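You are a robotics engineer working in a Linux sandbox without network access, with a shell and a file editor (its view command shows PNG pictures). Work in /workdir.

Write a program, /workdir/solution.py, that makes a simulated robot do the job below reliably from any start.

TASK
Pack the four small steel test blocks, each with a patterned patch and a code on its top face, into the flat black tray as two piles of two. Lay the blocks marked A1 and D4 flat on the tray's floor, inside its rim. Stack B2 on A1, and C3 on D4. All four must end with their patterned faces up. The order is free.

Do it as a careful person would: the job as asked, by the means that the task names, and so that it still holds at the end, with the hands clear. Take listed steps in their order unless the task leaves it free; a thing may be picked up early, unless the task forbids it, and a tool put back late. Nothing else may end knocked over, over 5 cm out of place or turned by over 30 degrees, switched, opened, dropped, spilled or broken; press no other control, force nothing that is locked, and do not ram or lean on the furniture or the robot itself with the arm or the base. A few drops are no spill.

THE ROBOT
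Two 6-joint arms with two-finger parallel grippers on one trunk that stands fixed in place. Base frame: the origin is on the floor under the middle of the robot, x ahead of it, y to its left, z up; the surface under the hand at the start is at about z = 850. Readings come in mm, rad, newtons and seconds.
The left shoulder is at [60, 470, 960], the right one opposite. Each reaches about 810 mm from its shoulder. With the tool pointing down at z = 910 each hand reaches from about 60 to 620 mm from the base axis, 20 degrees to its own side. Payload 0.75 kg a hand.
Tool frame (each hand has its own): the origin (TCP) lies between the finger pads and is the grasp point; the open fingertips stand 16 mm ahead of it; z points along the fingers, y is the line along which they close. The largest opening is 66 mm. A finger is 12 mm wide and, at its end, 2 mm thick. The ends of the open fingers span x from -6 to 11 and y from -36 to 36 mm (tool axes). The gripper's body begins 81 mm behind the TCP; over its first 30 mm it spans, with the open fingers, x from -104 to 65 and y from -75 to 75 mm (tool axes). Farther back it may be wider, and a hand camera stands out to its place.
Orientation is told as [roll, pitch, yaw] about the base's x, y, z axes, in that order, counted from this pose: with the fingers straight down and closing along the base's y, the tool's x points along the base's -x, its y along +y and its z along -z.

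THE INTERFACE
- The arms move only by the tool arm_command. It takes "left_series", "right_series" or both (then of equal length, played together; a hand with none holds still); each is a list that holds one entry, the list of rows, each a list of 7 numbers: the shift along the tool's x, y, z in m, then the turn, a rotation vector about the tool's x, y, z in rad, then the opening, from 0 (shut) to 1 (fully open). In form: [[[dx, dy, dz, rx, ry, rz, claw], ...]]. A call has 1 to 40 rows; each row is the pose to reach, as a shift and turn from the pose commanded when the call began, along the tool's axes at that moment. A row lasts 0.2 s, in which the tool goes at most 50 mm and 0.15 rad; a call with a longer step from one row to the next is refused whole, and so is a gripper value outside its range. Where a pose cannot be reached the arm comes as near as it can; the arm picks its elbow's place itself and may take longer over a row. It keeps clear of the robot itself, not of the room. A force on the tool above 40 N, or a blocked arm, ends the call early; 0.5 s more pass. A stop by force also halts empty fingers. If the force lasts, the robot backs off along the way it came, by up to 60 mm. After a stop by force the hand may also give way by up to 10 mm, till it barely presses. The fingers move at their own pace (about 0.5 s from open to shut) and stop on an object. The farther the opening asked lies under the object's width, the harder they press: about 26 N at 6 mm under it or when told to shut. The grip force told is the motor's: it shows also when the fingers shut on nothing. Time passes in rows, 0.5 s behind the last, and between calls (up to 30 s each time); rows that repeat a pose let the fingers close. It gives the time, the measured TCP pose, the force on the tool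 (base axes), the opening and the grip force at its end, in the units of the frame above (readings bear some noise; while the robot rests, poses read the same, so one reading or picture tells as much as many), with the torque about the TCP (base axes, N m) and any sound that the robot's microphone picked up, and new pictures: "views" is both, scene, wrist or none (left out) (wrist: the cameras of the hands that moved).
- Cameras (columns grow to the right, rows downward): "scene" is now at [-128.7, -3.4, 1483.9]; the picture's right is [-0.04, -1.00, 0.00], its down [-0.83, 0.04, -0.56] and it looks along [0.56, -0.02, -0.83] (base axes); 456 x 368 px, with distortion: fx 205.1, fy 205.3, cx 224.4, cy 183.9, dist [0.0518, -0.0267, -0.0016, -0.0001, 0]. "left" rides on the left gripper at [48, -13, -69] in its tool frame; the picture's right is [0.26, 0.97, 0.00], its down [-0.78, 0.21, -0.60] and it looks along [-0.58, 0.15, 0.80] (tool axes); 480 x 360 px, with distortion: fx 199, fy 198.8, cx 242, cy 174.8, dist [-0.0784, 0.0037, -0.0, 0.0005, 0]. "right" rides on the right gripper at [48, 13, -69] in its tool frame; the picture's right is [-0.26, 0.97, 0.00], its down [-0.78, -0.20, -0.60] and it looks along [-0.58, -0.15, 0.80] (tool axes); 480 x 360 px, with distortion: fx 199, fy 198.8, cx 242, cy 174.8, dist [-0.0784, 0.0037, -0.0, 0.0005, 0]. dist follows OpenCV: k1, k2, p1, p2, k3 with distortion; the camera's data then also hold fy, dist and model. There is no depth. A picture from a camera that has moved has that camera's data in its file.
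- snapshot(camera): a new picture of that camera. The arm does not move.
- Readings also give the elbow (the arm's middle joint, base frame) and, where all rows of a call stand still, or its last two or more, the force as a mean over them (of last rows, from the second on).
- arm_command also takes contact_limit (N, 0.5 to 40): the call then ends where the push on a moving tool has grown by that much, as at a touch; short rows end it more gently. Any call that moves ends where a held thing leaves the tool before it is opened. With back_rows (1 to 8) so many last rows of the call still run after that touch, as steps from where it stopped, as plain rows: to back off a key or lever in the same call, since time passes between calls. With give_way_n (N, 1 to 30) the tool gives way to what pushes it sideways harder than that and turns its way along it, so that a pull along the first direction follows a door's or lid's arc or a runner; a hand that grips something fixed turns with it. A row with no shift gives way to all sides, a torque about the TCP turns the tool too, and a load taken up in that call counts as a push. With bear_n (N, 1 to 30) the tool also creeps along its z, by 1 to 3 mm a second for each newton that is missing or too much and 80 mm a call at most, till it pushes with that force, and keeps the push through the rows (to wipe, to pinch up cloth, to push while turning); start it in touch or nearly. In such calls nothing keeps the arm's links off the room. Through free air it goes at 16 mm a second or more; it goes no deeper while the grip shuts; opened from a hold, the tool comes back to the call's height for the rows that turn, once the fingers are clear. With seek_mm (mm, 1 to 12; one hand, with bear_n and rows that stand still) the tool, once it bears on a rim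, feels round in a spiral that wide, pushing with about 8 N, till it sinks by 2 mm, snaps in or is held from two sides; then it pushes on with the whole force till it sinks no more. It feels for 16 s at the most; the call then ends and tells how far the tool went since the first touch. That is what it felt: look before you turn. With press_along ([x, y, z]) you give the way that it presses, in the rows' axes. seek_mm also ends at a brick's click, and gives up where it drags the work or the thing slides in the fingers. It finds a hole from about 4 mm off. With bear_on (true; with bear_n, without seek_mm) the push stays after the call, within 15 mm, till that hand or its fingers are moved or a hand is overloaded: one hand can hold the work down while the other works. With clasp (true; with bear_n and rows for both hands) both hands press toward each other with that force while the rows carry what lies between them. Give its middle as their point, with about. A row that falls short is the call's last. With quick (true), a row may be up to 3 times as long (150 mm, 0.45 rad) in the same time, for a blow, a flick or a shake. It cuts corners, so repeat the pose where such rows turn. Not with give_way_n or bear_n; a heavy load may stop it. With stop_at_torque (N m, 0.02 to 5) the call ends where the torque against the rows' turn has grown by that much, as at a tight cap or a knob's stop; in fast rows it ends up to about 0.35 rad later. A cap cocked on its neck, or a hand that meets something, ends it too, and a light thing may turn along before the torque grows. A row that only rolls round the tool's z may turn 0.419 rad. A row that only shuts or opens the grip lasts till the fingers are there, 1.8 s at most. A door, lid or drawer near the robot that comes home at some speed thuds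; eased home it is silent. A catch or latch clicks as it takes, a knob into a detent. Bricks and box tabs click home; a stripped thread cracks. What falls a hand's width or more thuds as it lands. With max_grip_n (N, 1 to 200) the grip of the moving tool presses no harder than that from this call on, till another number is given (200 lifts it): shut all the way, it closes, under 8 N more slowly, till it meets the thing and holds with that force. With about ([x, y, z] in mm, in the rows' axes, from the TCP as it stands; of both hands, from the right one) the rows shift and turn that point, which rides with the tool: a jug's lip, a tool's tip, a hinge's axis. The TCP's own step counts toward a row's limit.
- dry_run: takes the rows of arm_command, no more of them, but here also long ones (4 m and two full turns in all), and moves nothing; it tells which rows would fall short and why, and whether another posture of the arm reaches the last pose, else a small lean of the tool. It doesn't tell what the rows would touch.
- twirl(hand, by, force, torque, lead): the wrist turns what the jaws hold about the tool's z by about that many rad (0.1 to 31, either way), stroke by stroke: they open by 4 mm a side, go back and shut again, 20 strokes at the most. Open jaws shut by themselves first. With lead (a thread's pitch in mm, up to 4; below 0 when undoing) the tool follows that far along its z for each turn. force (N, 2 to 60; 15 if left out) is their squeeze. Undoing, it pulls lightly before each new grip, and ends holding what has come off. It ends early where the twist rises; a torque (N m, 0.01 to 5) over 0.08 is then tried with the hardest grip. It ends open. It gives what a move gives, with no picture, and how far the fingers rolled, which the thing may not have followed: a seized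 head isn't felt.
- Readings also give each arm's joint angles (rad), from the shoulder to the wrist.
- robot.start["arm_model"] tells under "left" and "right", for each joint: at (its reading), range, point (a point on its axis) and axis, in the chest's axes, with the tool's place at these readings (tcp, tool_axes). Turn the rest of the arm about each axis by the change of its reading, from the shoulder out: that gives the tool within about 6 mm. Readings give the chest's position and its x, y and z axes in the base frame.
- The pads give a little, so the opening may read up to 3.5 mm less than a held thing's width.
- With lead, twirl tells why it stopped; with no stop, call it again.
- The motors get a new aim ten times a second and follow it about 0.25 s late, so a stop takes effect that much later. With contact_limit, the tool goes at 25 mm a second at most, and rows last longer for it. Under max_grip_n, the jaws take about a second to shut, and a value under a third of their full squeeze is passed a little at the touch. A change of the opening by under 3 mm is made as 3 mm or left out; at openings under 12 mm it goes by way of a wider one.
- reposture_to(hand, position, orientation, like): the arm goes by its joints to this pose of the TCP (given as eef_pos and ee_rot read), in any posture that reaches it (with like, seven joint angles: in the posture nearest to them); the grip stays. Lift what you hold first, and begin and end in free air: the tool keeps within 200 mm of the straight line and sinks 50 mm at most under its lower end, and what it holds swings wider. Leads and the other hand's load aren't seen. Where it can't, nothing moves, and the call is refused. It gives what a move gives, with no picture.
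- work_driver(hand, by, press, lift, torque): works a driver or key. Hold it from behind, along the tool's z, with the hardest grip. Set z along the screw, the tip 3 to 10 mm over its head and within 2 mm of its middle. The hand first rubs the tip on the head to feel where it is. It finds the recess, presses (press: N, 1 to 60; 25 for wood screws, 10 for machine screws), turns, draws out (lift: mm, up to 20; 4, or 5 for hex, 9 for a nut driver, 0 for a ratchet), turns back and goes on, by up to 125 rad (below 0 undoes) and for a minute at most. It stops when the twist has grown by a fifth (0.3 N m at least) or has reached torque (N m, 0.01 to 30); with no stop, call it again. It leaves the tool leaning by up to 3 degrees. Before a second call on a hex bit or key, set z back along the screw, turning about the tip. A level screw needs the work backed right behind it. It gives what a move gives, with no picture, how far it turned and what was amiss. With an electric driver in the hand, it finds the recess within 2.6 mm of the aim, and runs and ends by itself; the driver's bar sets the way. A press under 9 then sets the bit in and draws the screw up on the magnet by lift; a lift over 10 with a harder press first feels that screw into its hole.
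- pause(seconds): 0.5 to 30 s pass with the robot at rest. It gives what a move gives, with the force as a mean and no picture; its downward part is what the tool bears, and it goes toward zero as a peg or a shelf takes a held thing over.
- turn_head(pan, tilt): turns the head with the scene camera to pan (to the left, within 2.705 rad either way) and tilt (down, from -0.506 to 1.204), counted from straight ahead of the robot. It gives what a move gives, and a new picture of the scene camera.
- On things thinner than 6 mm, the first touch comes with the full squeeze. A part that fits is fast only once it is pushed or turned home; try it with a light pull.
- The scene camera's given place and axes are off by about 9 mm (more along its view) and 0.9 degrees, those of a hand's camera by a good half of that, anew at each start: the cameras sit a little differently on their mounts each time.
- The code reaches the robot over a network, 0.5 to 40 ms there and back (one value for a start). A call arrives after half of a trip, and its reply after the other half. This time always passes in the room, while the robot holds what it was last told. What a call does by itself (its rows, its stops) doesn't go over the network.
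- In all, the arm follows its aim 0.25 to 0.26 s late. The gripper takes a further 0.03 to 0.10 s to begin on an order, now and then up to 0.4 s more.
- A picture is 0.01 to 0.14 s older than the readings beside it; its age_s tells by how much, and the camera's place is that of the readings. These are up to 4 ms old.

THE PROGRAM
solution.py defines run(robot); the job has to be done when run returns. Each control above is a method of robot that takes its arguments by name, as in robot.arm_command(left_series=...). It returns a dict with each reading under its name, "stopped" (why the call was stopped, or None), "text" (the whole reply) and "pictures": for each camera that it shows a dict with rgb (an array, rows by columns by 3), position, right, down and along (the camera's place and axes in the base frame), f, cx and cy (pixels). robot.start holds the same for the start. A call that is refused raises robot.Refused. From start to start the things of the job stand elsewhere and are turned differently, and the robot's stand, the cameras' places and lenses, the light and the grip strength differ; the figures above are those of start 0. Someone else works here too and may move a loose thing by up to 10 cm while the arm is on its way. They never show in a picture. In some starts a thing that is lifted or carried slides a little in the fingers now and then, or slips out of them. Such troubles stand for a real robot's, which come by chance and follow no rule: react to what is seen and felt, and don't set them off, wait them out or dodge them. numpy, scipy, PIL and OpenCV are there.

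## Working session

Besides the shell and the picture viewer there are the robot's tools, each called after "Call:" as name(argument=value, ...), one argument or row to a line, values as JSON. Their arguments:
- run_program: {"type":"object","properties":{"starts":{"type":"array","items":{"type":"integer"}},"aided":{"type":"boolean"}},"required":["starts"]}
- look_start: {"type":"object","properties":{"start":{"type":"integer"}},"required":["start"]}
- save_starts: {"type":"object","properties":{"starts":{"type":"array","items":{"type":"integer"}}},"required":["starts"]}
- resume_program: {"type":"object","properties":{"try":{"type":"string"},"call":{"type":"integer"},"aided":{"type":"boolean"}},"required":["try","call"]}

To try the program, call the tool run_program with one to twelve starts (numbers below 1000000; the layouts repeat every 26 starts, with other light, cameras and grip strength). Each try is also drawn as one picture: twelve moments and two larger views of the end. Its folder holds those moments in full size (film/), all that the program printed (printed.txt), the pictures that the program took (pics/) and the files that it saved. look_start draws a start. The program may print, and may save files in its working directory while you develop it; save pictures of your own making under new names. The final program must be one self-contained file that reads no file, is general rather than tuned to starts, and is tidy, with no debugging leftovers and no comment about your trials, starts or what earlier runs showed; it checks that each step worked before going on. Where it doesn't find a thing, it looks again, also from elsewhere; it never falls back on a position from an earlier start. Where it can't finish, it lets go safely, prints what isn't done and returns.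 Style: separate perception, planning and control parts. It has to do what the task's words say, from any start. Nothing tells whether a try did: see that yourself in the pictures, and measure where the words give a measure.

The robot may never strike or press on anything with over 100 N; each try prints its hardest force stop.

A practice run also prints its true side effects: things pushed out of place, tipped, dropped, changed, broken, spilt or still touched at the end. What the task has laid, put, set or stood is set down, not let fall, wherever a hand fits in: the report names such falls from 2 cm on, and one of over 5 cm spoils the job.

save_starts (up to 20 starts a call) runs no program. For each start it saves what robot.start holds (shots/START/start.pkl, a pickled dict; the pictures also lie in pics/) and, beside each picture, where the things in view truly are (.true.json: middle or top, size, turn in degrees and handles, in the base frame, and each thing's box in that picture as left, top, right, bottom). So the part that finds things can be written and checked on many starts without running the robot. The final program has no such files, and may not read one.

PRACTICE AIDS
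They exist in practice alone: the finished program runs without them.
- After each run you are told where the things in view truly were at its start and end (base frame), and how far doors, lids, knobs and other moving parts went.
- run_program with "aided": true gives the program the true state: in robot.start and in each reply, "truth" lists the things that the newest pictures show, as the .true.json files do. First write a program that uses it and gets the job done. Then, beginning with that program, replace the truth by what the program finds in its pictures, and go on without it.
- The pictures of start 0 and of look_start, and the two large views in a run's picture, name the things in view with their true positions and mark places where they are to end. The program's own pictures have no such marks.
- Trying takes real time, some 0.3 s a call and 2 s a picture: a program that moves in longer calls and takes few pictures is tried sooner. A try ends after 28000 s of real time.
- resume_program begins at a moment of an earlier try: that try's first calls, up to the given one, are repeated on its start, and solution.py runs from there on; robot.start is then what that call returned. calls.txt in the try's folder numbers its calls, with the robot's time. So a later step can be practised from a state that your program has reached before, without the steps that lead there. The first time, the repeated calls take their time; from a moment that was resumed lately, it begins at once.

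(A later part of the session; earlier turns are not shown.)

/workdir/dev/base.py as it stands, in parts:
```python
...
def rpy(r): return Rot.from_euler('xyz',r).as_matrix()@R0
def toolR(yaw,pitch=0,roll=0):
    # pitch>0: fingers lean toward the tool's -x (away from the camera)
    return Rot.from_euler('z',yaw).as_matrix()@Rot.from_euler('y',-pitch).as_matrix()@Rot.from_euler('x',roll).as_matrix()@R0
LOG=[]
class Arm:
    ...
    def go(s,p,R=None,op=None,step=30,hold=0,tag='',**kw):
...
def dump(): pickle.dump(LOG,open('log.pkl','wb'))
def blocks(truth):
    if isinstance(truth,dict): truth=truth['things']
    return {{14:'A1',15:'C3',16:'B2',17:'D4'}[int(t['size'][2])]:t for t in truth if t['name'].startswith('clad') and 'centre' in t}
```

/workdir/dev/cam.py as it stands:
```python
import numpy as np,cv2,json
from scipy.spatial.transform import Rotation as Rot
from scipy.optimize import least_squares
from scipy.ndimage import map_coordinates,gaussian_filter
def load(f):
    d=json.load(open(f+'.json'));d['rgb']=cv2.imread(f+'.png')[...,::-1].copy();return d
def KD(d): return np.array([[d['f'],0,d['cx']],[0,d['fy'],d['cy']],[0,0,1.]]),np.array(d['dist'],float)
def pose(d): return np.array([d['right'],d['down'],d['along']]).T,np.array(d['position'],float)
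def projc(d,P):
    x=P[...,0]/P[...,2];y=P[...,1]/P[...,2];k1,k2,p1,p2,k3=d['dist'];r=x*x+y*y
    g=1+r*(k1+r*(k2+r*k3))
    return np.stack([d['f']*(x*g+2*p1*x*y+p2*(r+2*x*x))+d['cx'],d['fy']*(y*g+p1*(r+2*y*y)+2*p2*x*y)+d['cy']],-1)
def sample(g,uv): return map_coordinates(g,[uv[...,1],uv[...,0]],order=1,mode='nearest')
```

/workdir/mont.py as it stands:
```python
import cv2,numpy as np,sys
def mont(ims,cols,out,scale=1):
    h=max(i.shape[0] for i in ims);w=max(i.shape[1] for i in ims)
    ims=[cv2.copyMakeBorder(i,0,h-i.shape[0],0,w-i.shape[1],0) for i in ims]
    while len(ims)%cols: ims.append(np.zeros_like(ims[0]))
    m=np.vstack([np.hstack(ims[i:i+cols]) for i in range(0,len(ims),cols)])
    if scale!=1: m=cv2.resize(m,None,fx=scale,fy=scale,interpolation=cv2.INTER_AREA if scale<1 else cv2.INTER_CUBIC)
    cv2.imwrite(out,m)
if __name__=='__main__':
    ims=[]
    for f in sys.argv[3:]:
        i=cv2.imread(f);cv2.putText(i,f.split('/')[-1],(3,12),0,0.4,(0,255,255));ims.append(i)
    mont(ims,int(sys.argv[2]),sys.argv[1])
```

View /workdir/view/a.png

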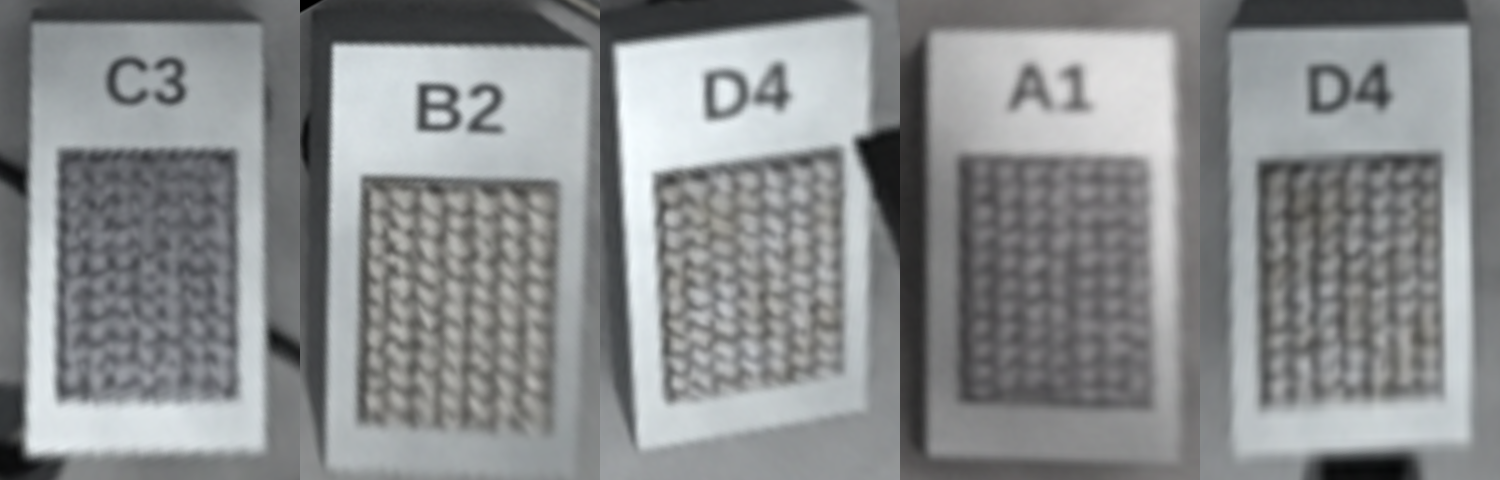

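```bash
cd /workdir; python3 -c "
import cv2,numpy as np
def g(f,y0,y1,x0,x1,s):
    a=cv2.imread(f)[y0:y1,x0:x1].astype(float);a=np.clip(a/130,0,1)**0.8*255
    return cv2.resize(a.astype(np.uint8),None,fx=s,fy=s,interpolation=cv2.INTER_CUBIC)
a=g('runs/003_start0/pics/020_right.png',0,200,50,410,4)
b=g('shots/3/pics/000_left.png',0,140,0,160,4);c=g('shots/8/pics/000_right.png',0,140,280,480,4)
cv2.imwrite('view/a.png',np.vstack([a,np.hstack([b,c])]))"
```

```text
(no output)
```

View /workdir/view/a.png

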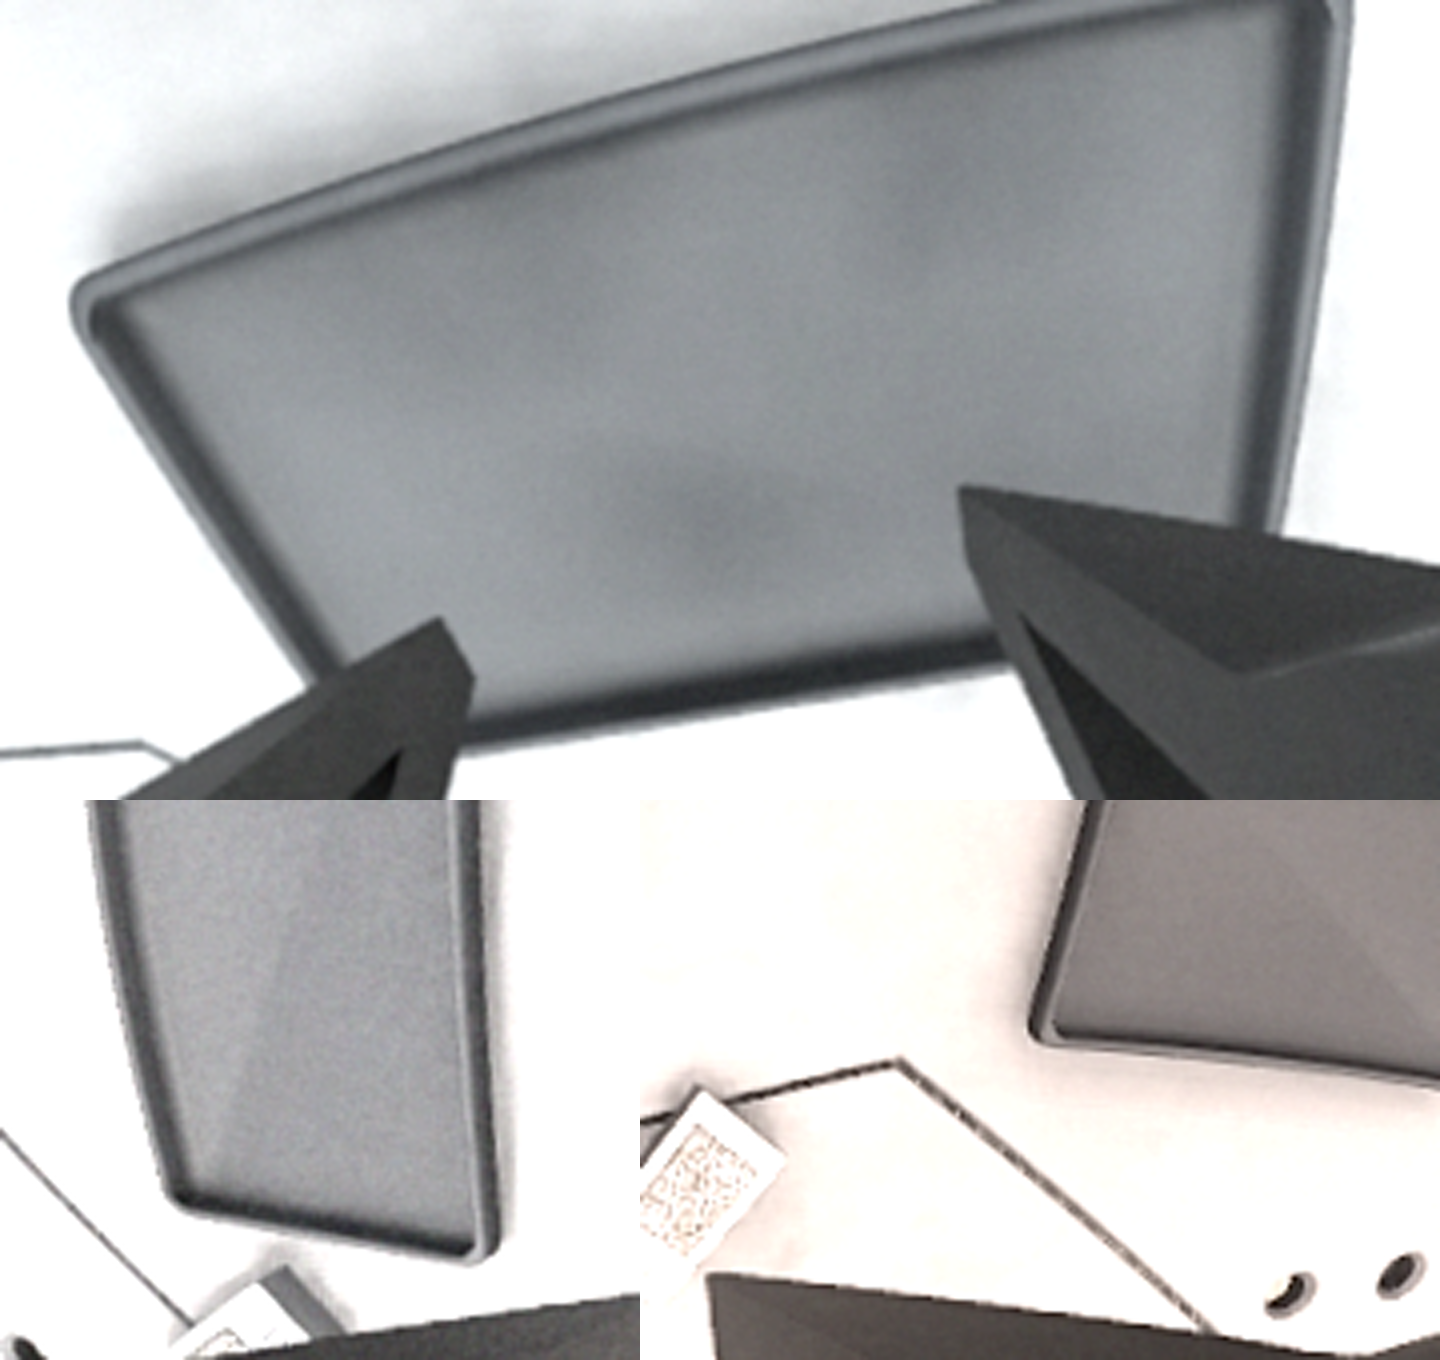

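```bash
cd /workdir; cat > dev/t2.py <<'E'
import sys;sys.path.insert(0,'dev');sys.path.insert(0,'.')
from cam import *
import pickle
from base import rpy
np.set_printoptions(precision=3,suppress=True,linewidth=150)
for s in [0,1,2,3]:
  st=pickle.load(open(f'shots/{s}/start.pkl','rb'))
  for side in ['left','right']:
    d=st['pictures'][side];Rc,pc=pose(d);Rt=rpy(st[side+'_ee_rot']);pt=np.array(st[side+'_eef_pos'])
    Rm=Rt.T@Rc;pm=Rt.T@(pc-pt)
    P=np.array([[6,-33,16],[-6,-33,16],[6,33,16],[-6,33,16.]])
    print(s,side,pm,Rm.T.ravel(),d['f'],d['cx'],d['cy'],d['dist'][0],projc(d,(P-pm)@Rm).round(1).ravel())
print([ (pickle.load(open(f'shots/{s}/start.pkl','rb'))['pictures'][c]['f']) for s in range(26) for c in ['left','scene']])
# mean finger image
for side in ['left','right']:
    ims=np.array([cv2.imread(f'shots/{s}/pics/000_{side}.png',0) for s in range(26)]).astype(float)
    m=np.mean([i<0.3*np.median(i[:100]) for i in ims],0)
    cv2.imwrite(f'view/f_{side}.png',(m*255).astype(np.uint8))
cv2.imwrite('view/a.png',np.hstack([cv2.imread('view/f_left.png'),cv2.imread('view/f_right.png')]))
E
python3 dev/t2.py
```

```text
0 left [ 47.262 -12.457 -69.825] [ 0.256  0.967 -0.002 -0.777  0.204 -0.596 -0.576  0.154  0.803] 199.0 242.0 174.8 -0.0784 [175.  123.8 173.3 146.3 307.7 155.4 297.9 173.9]
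0 right [ 48.022  12.455 -68.934] [-0.256  0.967  0.    -0.776 -0.206 -0.596 -0.576 -0.153  0.803] 199.0 242.0 174.8 -0.0784 [176.2 157.6 186.  175.9 309.4 125.9 311.  148.3]
1 left [ 48.003 -12.395 -69.571] [ 0.257  0.966  0.001 -0.776  0.207 -0.596 -0.576  0.153  0.803] 199.0 242.0 174.8 -0.0784 [175.1 125.2 173.4 147.6 307.5 156.9 297.7 175.3]
1 right [ 47.583  12.862 -68.894] [-0.255  0.967  0.    -0.776 -0.204 -0.597 -0.577 -0.152  0.802] 199.0 242.0 174.8 -0.0784 [175.  156.8 184.9 175.2 308.4 125.1 310.1 147.7]
2 left [ 45.364 -12.105 -65.444] [ 0.257  0.966 -0.001 -0.775  0.206 -0.597 -0.577  0.154  0.802] 199.0 242.0 174.8 -0.0784 [171.9 123.1 170.4 146.8 311.4 156.5 300.9 175.7]
2 right [ 48.191  12.916 -68.561] [-0.256  0.967 -0.    -0.775 -0.206 -0.597 -0.577 -0.153  0.802] 199.0 242.0 174.8 -0.0784 [175.3 158.3 185.2 176.6 308.6 126.5 310.3 148.9]
3 left [ 47.9   -12.422 -69.552] [ 0.256  0.967  0.001 -0.776  0.206 -0.596 -0.577  0.152  0.803] 199.0 242.0 174.8 -0.0784 [175.2 125.1 173.5 147.4 307.7 156.7 298.  175.1]
3 right [ 47.688  13.095 -68.815] [-0.257  0.966  0.    -0.775 -0.206 -0.598 -0.578 -0.154  0.802] 199.0 242.0 174.8 -0.0784 [174.8 157.1 184.7 175.5 308.1 125.2 309.8 147.7]
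[199.0, 205.1, 199.0, 202.0, 199.0, 224.3, 199.0, 218.5, 199.0, 220.1, 199.0, 193.2, 199.0, 197.0, 199.0, 198.6, 199.0, 216.0, 199.0, 221.7, 199.0, 200.6, 199.0, 198.4, 199.0, 208.3, 199.0, 217.4, 199.0, 238.1, 199.0, 219.7, 199.0, 214.5, 199.0, 193.9, 199.0, 230.6, 199.0, 190.4, 199.0, 193.4, 199.0, 192.8, 199.0, 201.7, 199.0, 189.0, 199.0, 196.5, 199.0, 209.3]
```

View /workdir/view/a.png

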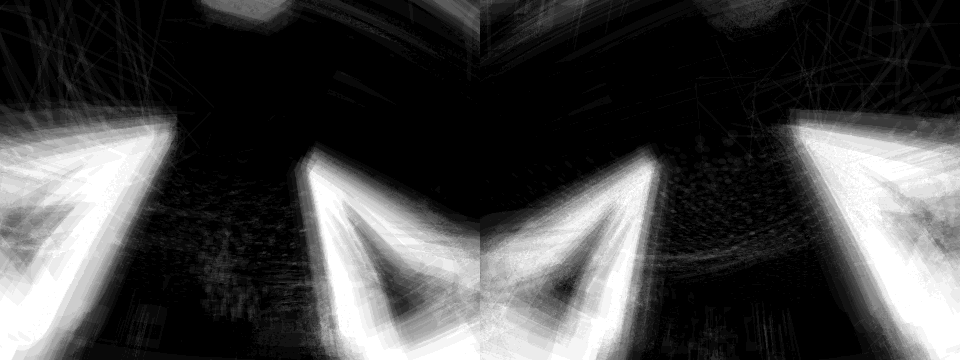

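```bash
cd /workdir; cat > dev/t3.py <<'E'
import sys;sys.path.insert(0,'dev');sys.path.insert(0,'.')
from cam import *
import pickle
from base import rpy
from scipy.sparse import lil_matrix
np.set_printoptions(precision=2,suppress=True,linewidth=150)
def mount(r,side):
    d=r['pictures'][side];Rc,pc=pose(d);Rt=rpy(r[side+'_ee_rot']);pt=np.array(r[side+'_eef_pos'])
    return Rt.T@Rc,Rt.T@(pc-pt)
# geometry: tip +x corner A, tip -x corner B, inner far end C, outer far end D (y relative to the pad)
g0=np.array([5.5,-5.5,16, -14,-19, 14,14,-14, 0.0])
def lines(g,w):
    xa,xb,z,xc,zc,xd,yd,zd,y0=g;out=[]
    for s in (1,-1):
        A=np.array([xa,s*(w/2+y0),z]);B=np.array([xb,s*(w/2+y0),z]);C=np.array([xc,s*(w/2+y0),zc]);D=np.array([xd,s*(w/2+y0+yd),zd])
        for P,Q,n in((D,A,10),(A,B,3),(B,C,10)):
            for f in np.linspace(0.12 if n>3 else 0.3,0.88 if n>3 else 0.7,n):
                out.append((P+(Q-P)*f,(Q-P)/np.linalg.norm(Q-P),s))
    return np.array([o[0] for o in out]),np.array([o[1] for o in out]),np.array([o[2] for o in out])
def pr(d,m,x,P): 
    return projc(d,(P-m[1]-x[:3])@(m[0]@Rot.from_rotvec(x[3:]).as_matrix()))
def search(d,gray,m,x,g,w,reach):
    P,T,S=lines(g,w);u=pr(d,m,x,P);t=pr(d,m,x,P+T)-u;t/=np.linalg.norm(t,axis=1)[:,None]
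    n=np.stack([t[:,1],-t[:,0]],1)*-S[:,None]
    o=np.arange(-reach-1,reach+1.01,.25)
    prof=np.mean([sample(gray,u[:,None]+n[:,None]*o[None,:,None]+k*t[:,None]) for k in(-1.5,0,1.5)],0)
    gr=(prof[:,8:]-prof[:,:-8]);base=prof[:,:-8]
    sc=gr/(prof[:,8:]+prof[:,:-8]+10)
    if reach<4: sc=gr
    k=sc.argmax(1);ok=(gr[np.arange(len(k)),k]>12)
    return u+n*o[4:-4][k][:,None],n,ok
obs=[]
for s in range(26):
    st=pickle.load(open(f'shots/{s}/start.pkl','rb'))
    for side in('left','right'): obs.append((2*s+(side=='right'),st['pictures'][side],mount(st,side),66.))
for tag,side,p,R,r in pickle.load(open('runs/003_start0/log.pkl','rb')):
    if tag=='tray' and 10<r['right_width']<60: obs.append((1,r['pictures']['right'],mount(r,'right'),r['right_width']))
grays=[gaussian_filter(o[1]['rgb'].mean(2),0.7) for o in obs]
X=np.zeros((52,6));g=g0.copy()
sig=np.array([3,3,3,.006,.006,.006])
for it,reach in enumerate([25,15,8,5,3,3]):
    F=[search(o[1],gr,o[2],X[o[0]],g,o[3],reach) for o,gr in zip(obs,grays)]
    def res(v):
        gg=v[:9];XX=v[9:].reshape(52,6);out=[]
        for o,(q,n,ok) in zip(obs,F):
            e=((pr(o[1],o[2],XX[o[0]],lines(gg,o[3])[0])-q)*n).sum(1)*ok/(reach/8)
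            out.append(np.sign(e)*np.sqrt(2*np.log1p(e*e/2)))
        return np.concatenate(out+[(XX/sig).ravel(),(gg-g0)/np.array([5,5,5,20,.01,20,20,.01,3])])
    v=np.r_[g,X.ravel()];N=46
    sp=lil_matrix((len(res(v)),len(v)))
    for i,o in enumerate(obs): sp[i*N:(i+1)*N,:9]=1;sp[i*N:(i+1)*N,9+6*o[0]:15+6*o[0]]=1
    b=len(obs)*N
    for i in range(312): sp[b+i,9+i]=1
    for i in range(9): sp[b+312+i,i]=1
    r=least_squares(res,v,jac_sparsity=sp,x_scale=np.r_[np.ones(9),np.tile(sig,52)/3],max_nfev=15);g=r.x[:9];X=r.x[9:].reshape(52,6)
    print(reach,g,np.median(np.abs(r.fun[:b]))*reach/8,X.std(0),X[::2].mean(0),X[1::2].mean(0))
print(X[:8])
pickle.dump((g,X),open('dev/fing.pkl','wb'))
from mont import mont
ims=[]
for i in [1,4,30,52]:
    o=obs[i];im=cv2.resize(cv2.convertScaleAbs(o[1]['rgb'][...,::-1],alpha=1.8),None,fx=1.5,fy=1.5)
    for u in pr(o[1],o[2],X[o[0]],lines(g,o[3])[0]): cv2.circle(im,tuple(np.round((u+.5)*1.5-.5).astype(int)),1,(0,0,255),-1)
    ims.append(im[100:])
mont(ims,2,'view/a.png')
print(np.array([o[2][1] for o in obs[:52]]).reshape(26,6))
E
time python3 dev/t3.py
```

```text
25 [  9.8   -0.26  12.48  -5.95 -19.    15.34  10.05 -14.    -0.4 ] 0.5233768479592962 [4.54 3.35 3.76 0.   0.   0.  ] [ 0.38  1.81  0.44  0.    0.   -0.  ] [-0.52 -0.28  0.17  0.    0.    0.  ]
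15 [ 10.28   0.75  11.81  -4.89 -19.    15.93   9.93 -14.    -1.16] 0.29830944746420573 [4.32 3.35 4.51 0.   0.   0.  ] [ 0.34  1.99  0.36  0.   -0.   -0.  ] [-0.51 -0.41 -0.22  0.    0.    0.  ]
8 [  9.01  -0.79  14.81  -7.01 -19.    15.82   9.47 -14.    -0.1 ] 0.21354856139090347 [4.46 3.35 4.93 0.   0.   0.01] [ 0.35  1.8   0.5   0.   -0.   -0.01] [-0.47 -0.17 -0.08  0.    0.    0.01]
5 [  8.12  -1.86  17.06  -8.48 -19.    15.84   8.98 -14.     0.64] 0.1964893231534034 [4.44 3.37 5.12 0.   0.01 0.01] [ 0.34  1.86  0.7   0.   -0.01 -0.01] [-0.43 -0.31  0.15  0.    0.01  0.01]
3 [  7.86  -2.63  18.67  -9.41 -19.    16.07   8.92 -14.     0.81] 0.14349533098810785 [4.36 3.52 5.29 0.01 0.01 0.01] [ 0.32  2.34  0.93  0.01 -0.01 -0.01] [-0.39 -0.81  0.53  0.    0.01  0.01]
3 [  8.32  -2.05  16.91  -8.53 -19.    16.11   8.36 -14.     0.42] 0.17699964399869564 [4.3  3.54 5.27 0.01 0.01 0.01] [ 0.32  2.42  0.19  0.   -0.01 -0.01] [-0.42 -0.9  -0.2   0.    0.01  0.01]
[[  2.38   0.29  -6.07   0.    -0.01  -0.  ]
 [ -0.41   5.77  -3.4    0.01   0.02   0.01]
 [  4.73   1.72   3.46   0.01  -0.01  -0.01]
 [  1.8   -0.77   1.37   0.     0.01   0.02]
 [  8.52   0.52 -14.38   0.01  -0.    -0.01]
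 [  1.86  -6.17  -3.27  -0.     0.01   0.01]
 [  1.94   4.38  -1.24   0.01  -0.01  -0.01]
 [ -2.08  -4.25   3.07   0.01   0.01   0.01]]
[[ 47.26 -12.46 -69.83  48.02  12.46 -68.93]
 [ 48.   -12.39 -69.57  47.58  12.86 -68.89]
 [ 45.36 -12.11 -65.44  48.19  12.92 -68.56]
 [ 47.9  -12.42 -69.55  47.69  13.09 -68.82]
 [ 47.36 -12.93 -69.72  47.76  12.61 -69.16]
 [ 47.39 -12.57 -69.53  47.57  12.42 -69.08]
 [ 48.05 -13.07 -69.42  47.88  12.72 -68.9 ]
 [ 48.09 -13.17 -69.43  48.29  12.19 -69.16]
 [ 47.75 -13.22 -69.85  47.8   12.49 -69.17]
 [ 47.06 -12.43 -69.51  47.68  12.38 -68.88]
 [ 47.12 -12.63 -69.25  47.55  12.35 -69.13]
 [ 47.39 -12.51 -69.4   47.65  12.58 -69.08]
 [ 47.48 -12.17 -69.22  47.59  12.79 -68.87]
 [ 47.09 -12.33 -69.65  47.85  12.47 -69.02]
 [ 47.1  -12.8  -69.71  47.56  12.51 -68.72]
 [ 47.73 -12.98 -69.35  47.91  12.41 -69.09]
 [ 47.42 -12.96 -69.72  47.68  12.32 -69.  ]
 [ 47.09 -12.82 -69.78  47.52  12.59 -68.8 ]
 [ 47.66 -12.97 -69.39  47.89  12.51 -68.9 ]
 [ 47.2  -12.42 -69.46  47.18  12.59 -69.25]
 [ 47.82 -12.9  -69.69  48.16  12.68 -68.98]
 [ 47.59 -13.37 -69.53  47.76  12.41 -68.86]
 [ 47.6  -12.26 -69.43  47.78  12.72 -68.9 ]
 [ 47.38 -12.33 -69.25  49.55  13.5  -67.55]
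 [ 48.06 -12.47 -69.22  47.7   12.59 -69.01]
 [ 47.5  -13.17 -69.4   47.98  12.28 -68.88]]
real	0m45.965s
user	0m45.135s
sys	0m0.996s
```

View /workdir/view/a.png

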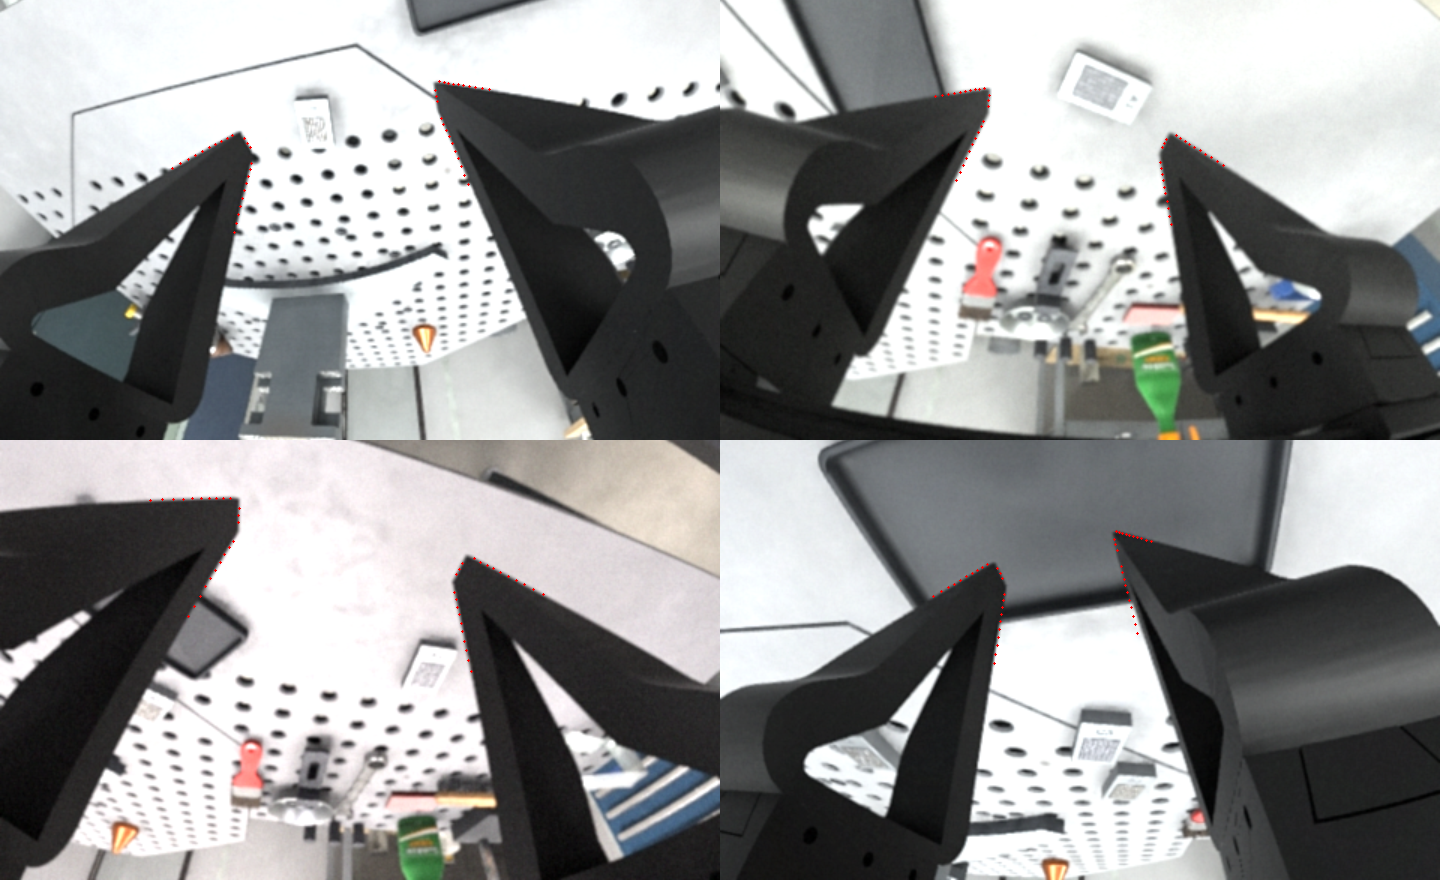

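```bash
cd /workdir; cat > dev/kin.py <<'E'
class Kin:
    def __init__(s,start,side):
        m=start['arm_model'][side];k=[0,1,3,4,5,6]
        s.at=np.array(m['at'])[k];s.rng=np.array(m['range'])[k];s.pt=np.array(m['point'])[k]+np.array(start['chest position']);s.ax=np.array(m['axis'])[k]
        s.ax/=np.linalg.norm(s.ax,axis=1)[:,None]
        s.tcp=np.array(m['tcp'])+np.array(start['chest position']);s.R=Rot.from_matrix(np.array(m['tool_axes']).T).as_matrix()
    def fk(s,q):
        R=np.eye(3);t=np.zeros(3);J=[]
        for a,p,d in zip(s.ax,s.pt,q-s.at):
            J.append((R@a,R@p+t))
            Q=cv2.Rodrigues(a*d)[0];t=t+R@(p-Q@p);R=R@Q
        p=R@s.tcp+t
        return p,R@s.R,np.array([np.r_[np.cross(a,p-o),a] for a,o in J]).T
    def ik(s,p,R,q):
        q=np.array(q,float)
        for i in range(60):
            a,B,J=s.fk(q);e=np.r_[p-a,200*Rot.from_matrix(R@B.T).as_rotvec()];J[3:]*=200
            if np.linalg.norm(e)<0.01: break
            d=np.linalg.solve(J.T@J+25*np.eye(6),J.T@e);q=q+d*min(1,0.3/np.abs(d).max())
        return q,np.linalg.norm(e)
E
cat > dev/e2.py <<'E'
def run(robot):
    rng=np.random.default_rng(int(robot.start['left_eef_pos'][0]*10))
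    A={'left':Arm(robot,'left'),'right':Arm(robot,'right')}
    S={'left':np.array([60,470,960.]),'right':np.array([60,-470,960.])}
    LOG.append(('start','',None,None,robot.start))
    B=blocks(robot.start['truth']);T=[t for t in robot.start['truth'] if t['name']=='nozzle tray' and 'centre' in t][0]
    B['tray']=T
    home={'left':[330,330,1060],'right':[300,-480,1060]}
    for s in ('right','left'):
        A[s].go(home[s],toolR(0),views='wrist',tag='open')
        for op in (0.62,0.3): A[s].go(home[s],op=op,hold=3,views='wrist',tag='open')
        A[s].open=1
    r=robot.turn_head(pan=-0.15,tilt=0.9); LOG.append(('head','',None,None,r))
    for s in ('left','right'):
        a=A[s]
        for k in ['tray','A1','B2','C3','D4']:
            for rep in range(3 if k=='tray' else 2):
                p=np.array(B[k]['centre'],float);p[2]=rng.uniform(925,950)+(35 if k=='tray' else 0)
                d=p-S[s];az=np.arctan2(d[1],d[0])
                for n in range(40):
                    R=toolR(az+rng.uniform(-1.4,1.4),rng.uniform(0,0.65) if (n>5 or rep==1) else 0)
                    if np.linalg.norm(p-200*R[:,2]-S[s])<590: break
                else: continue
                r=a.go(p,R,views='wrist',tag=k)
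                B.update(blocks(r['truth']))
        a.go(home[s],toolR(0))
    dump()
E
cat dev/base.py dev/e2.py > solution.py
```

```text
(no output)
```

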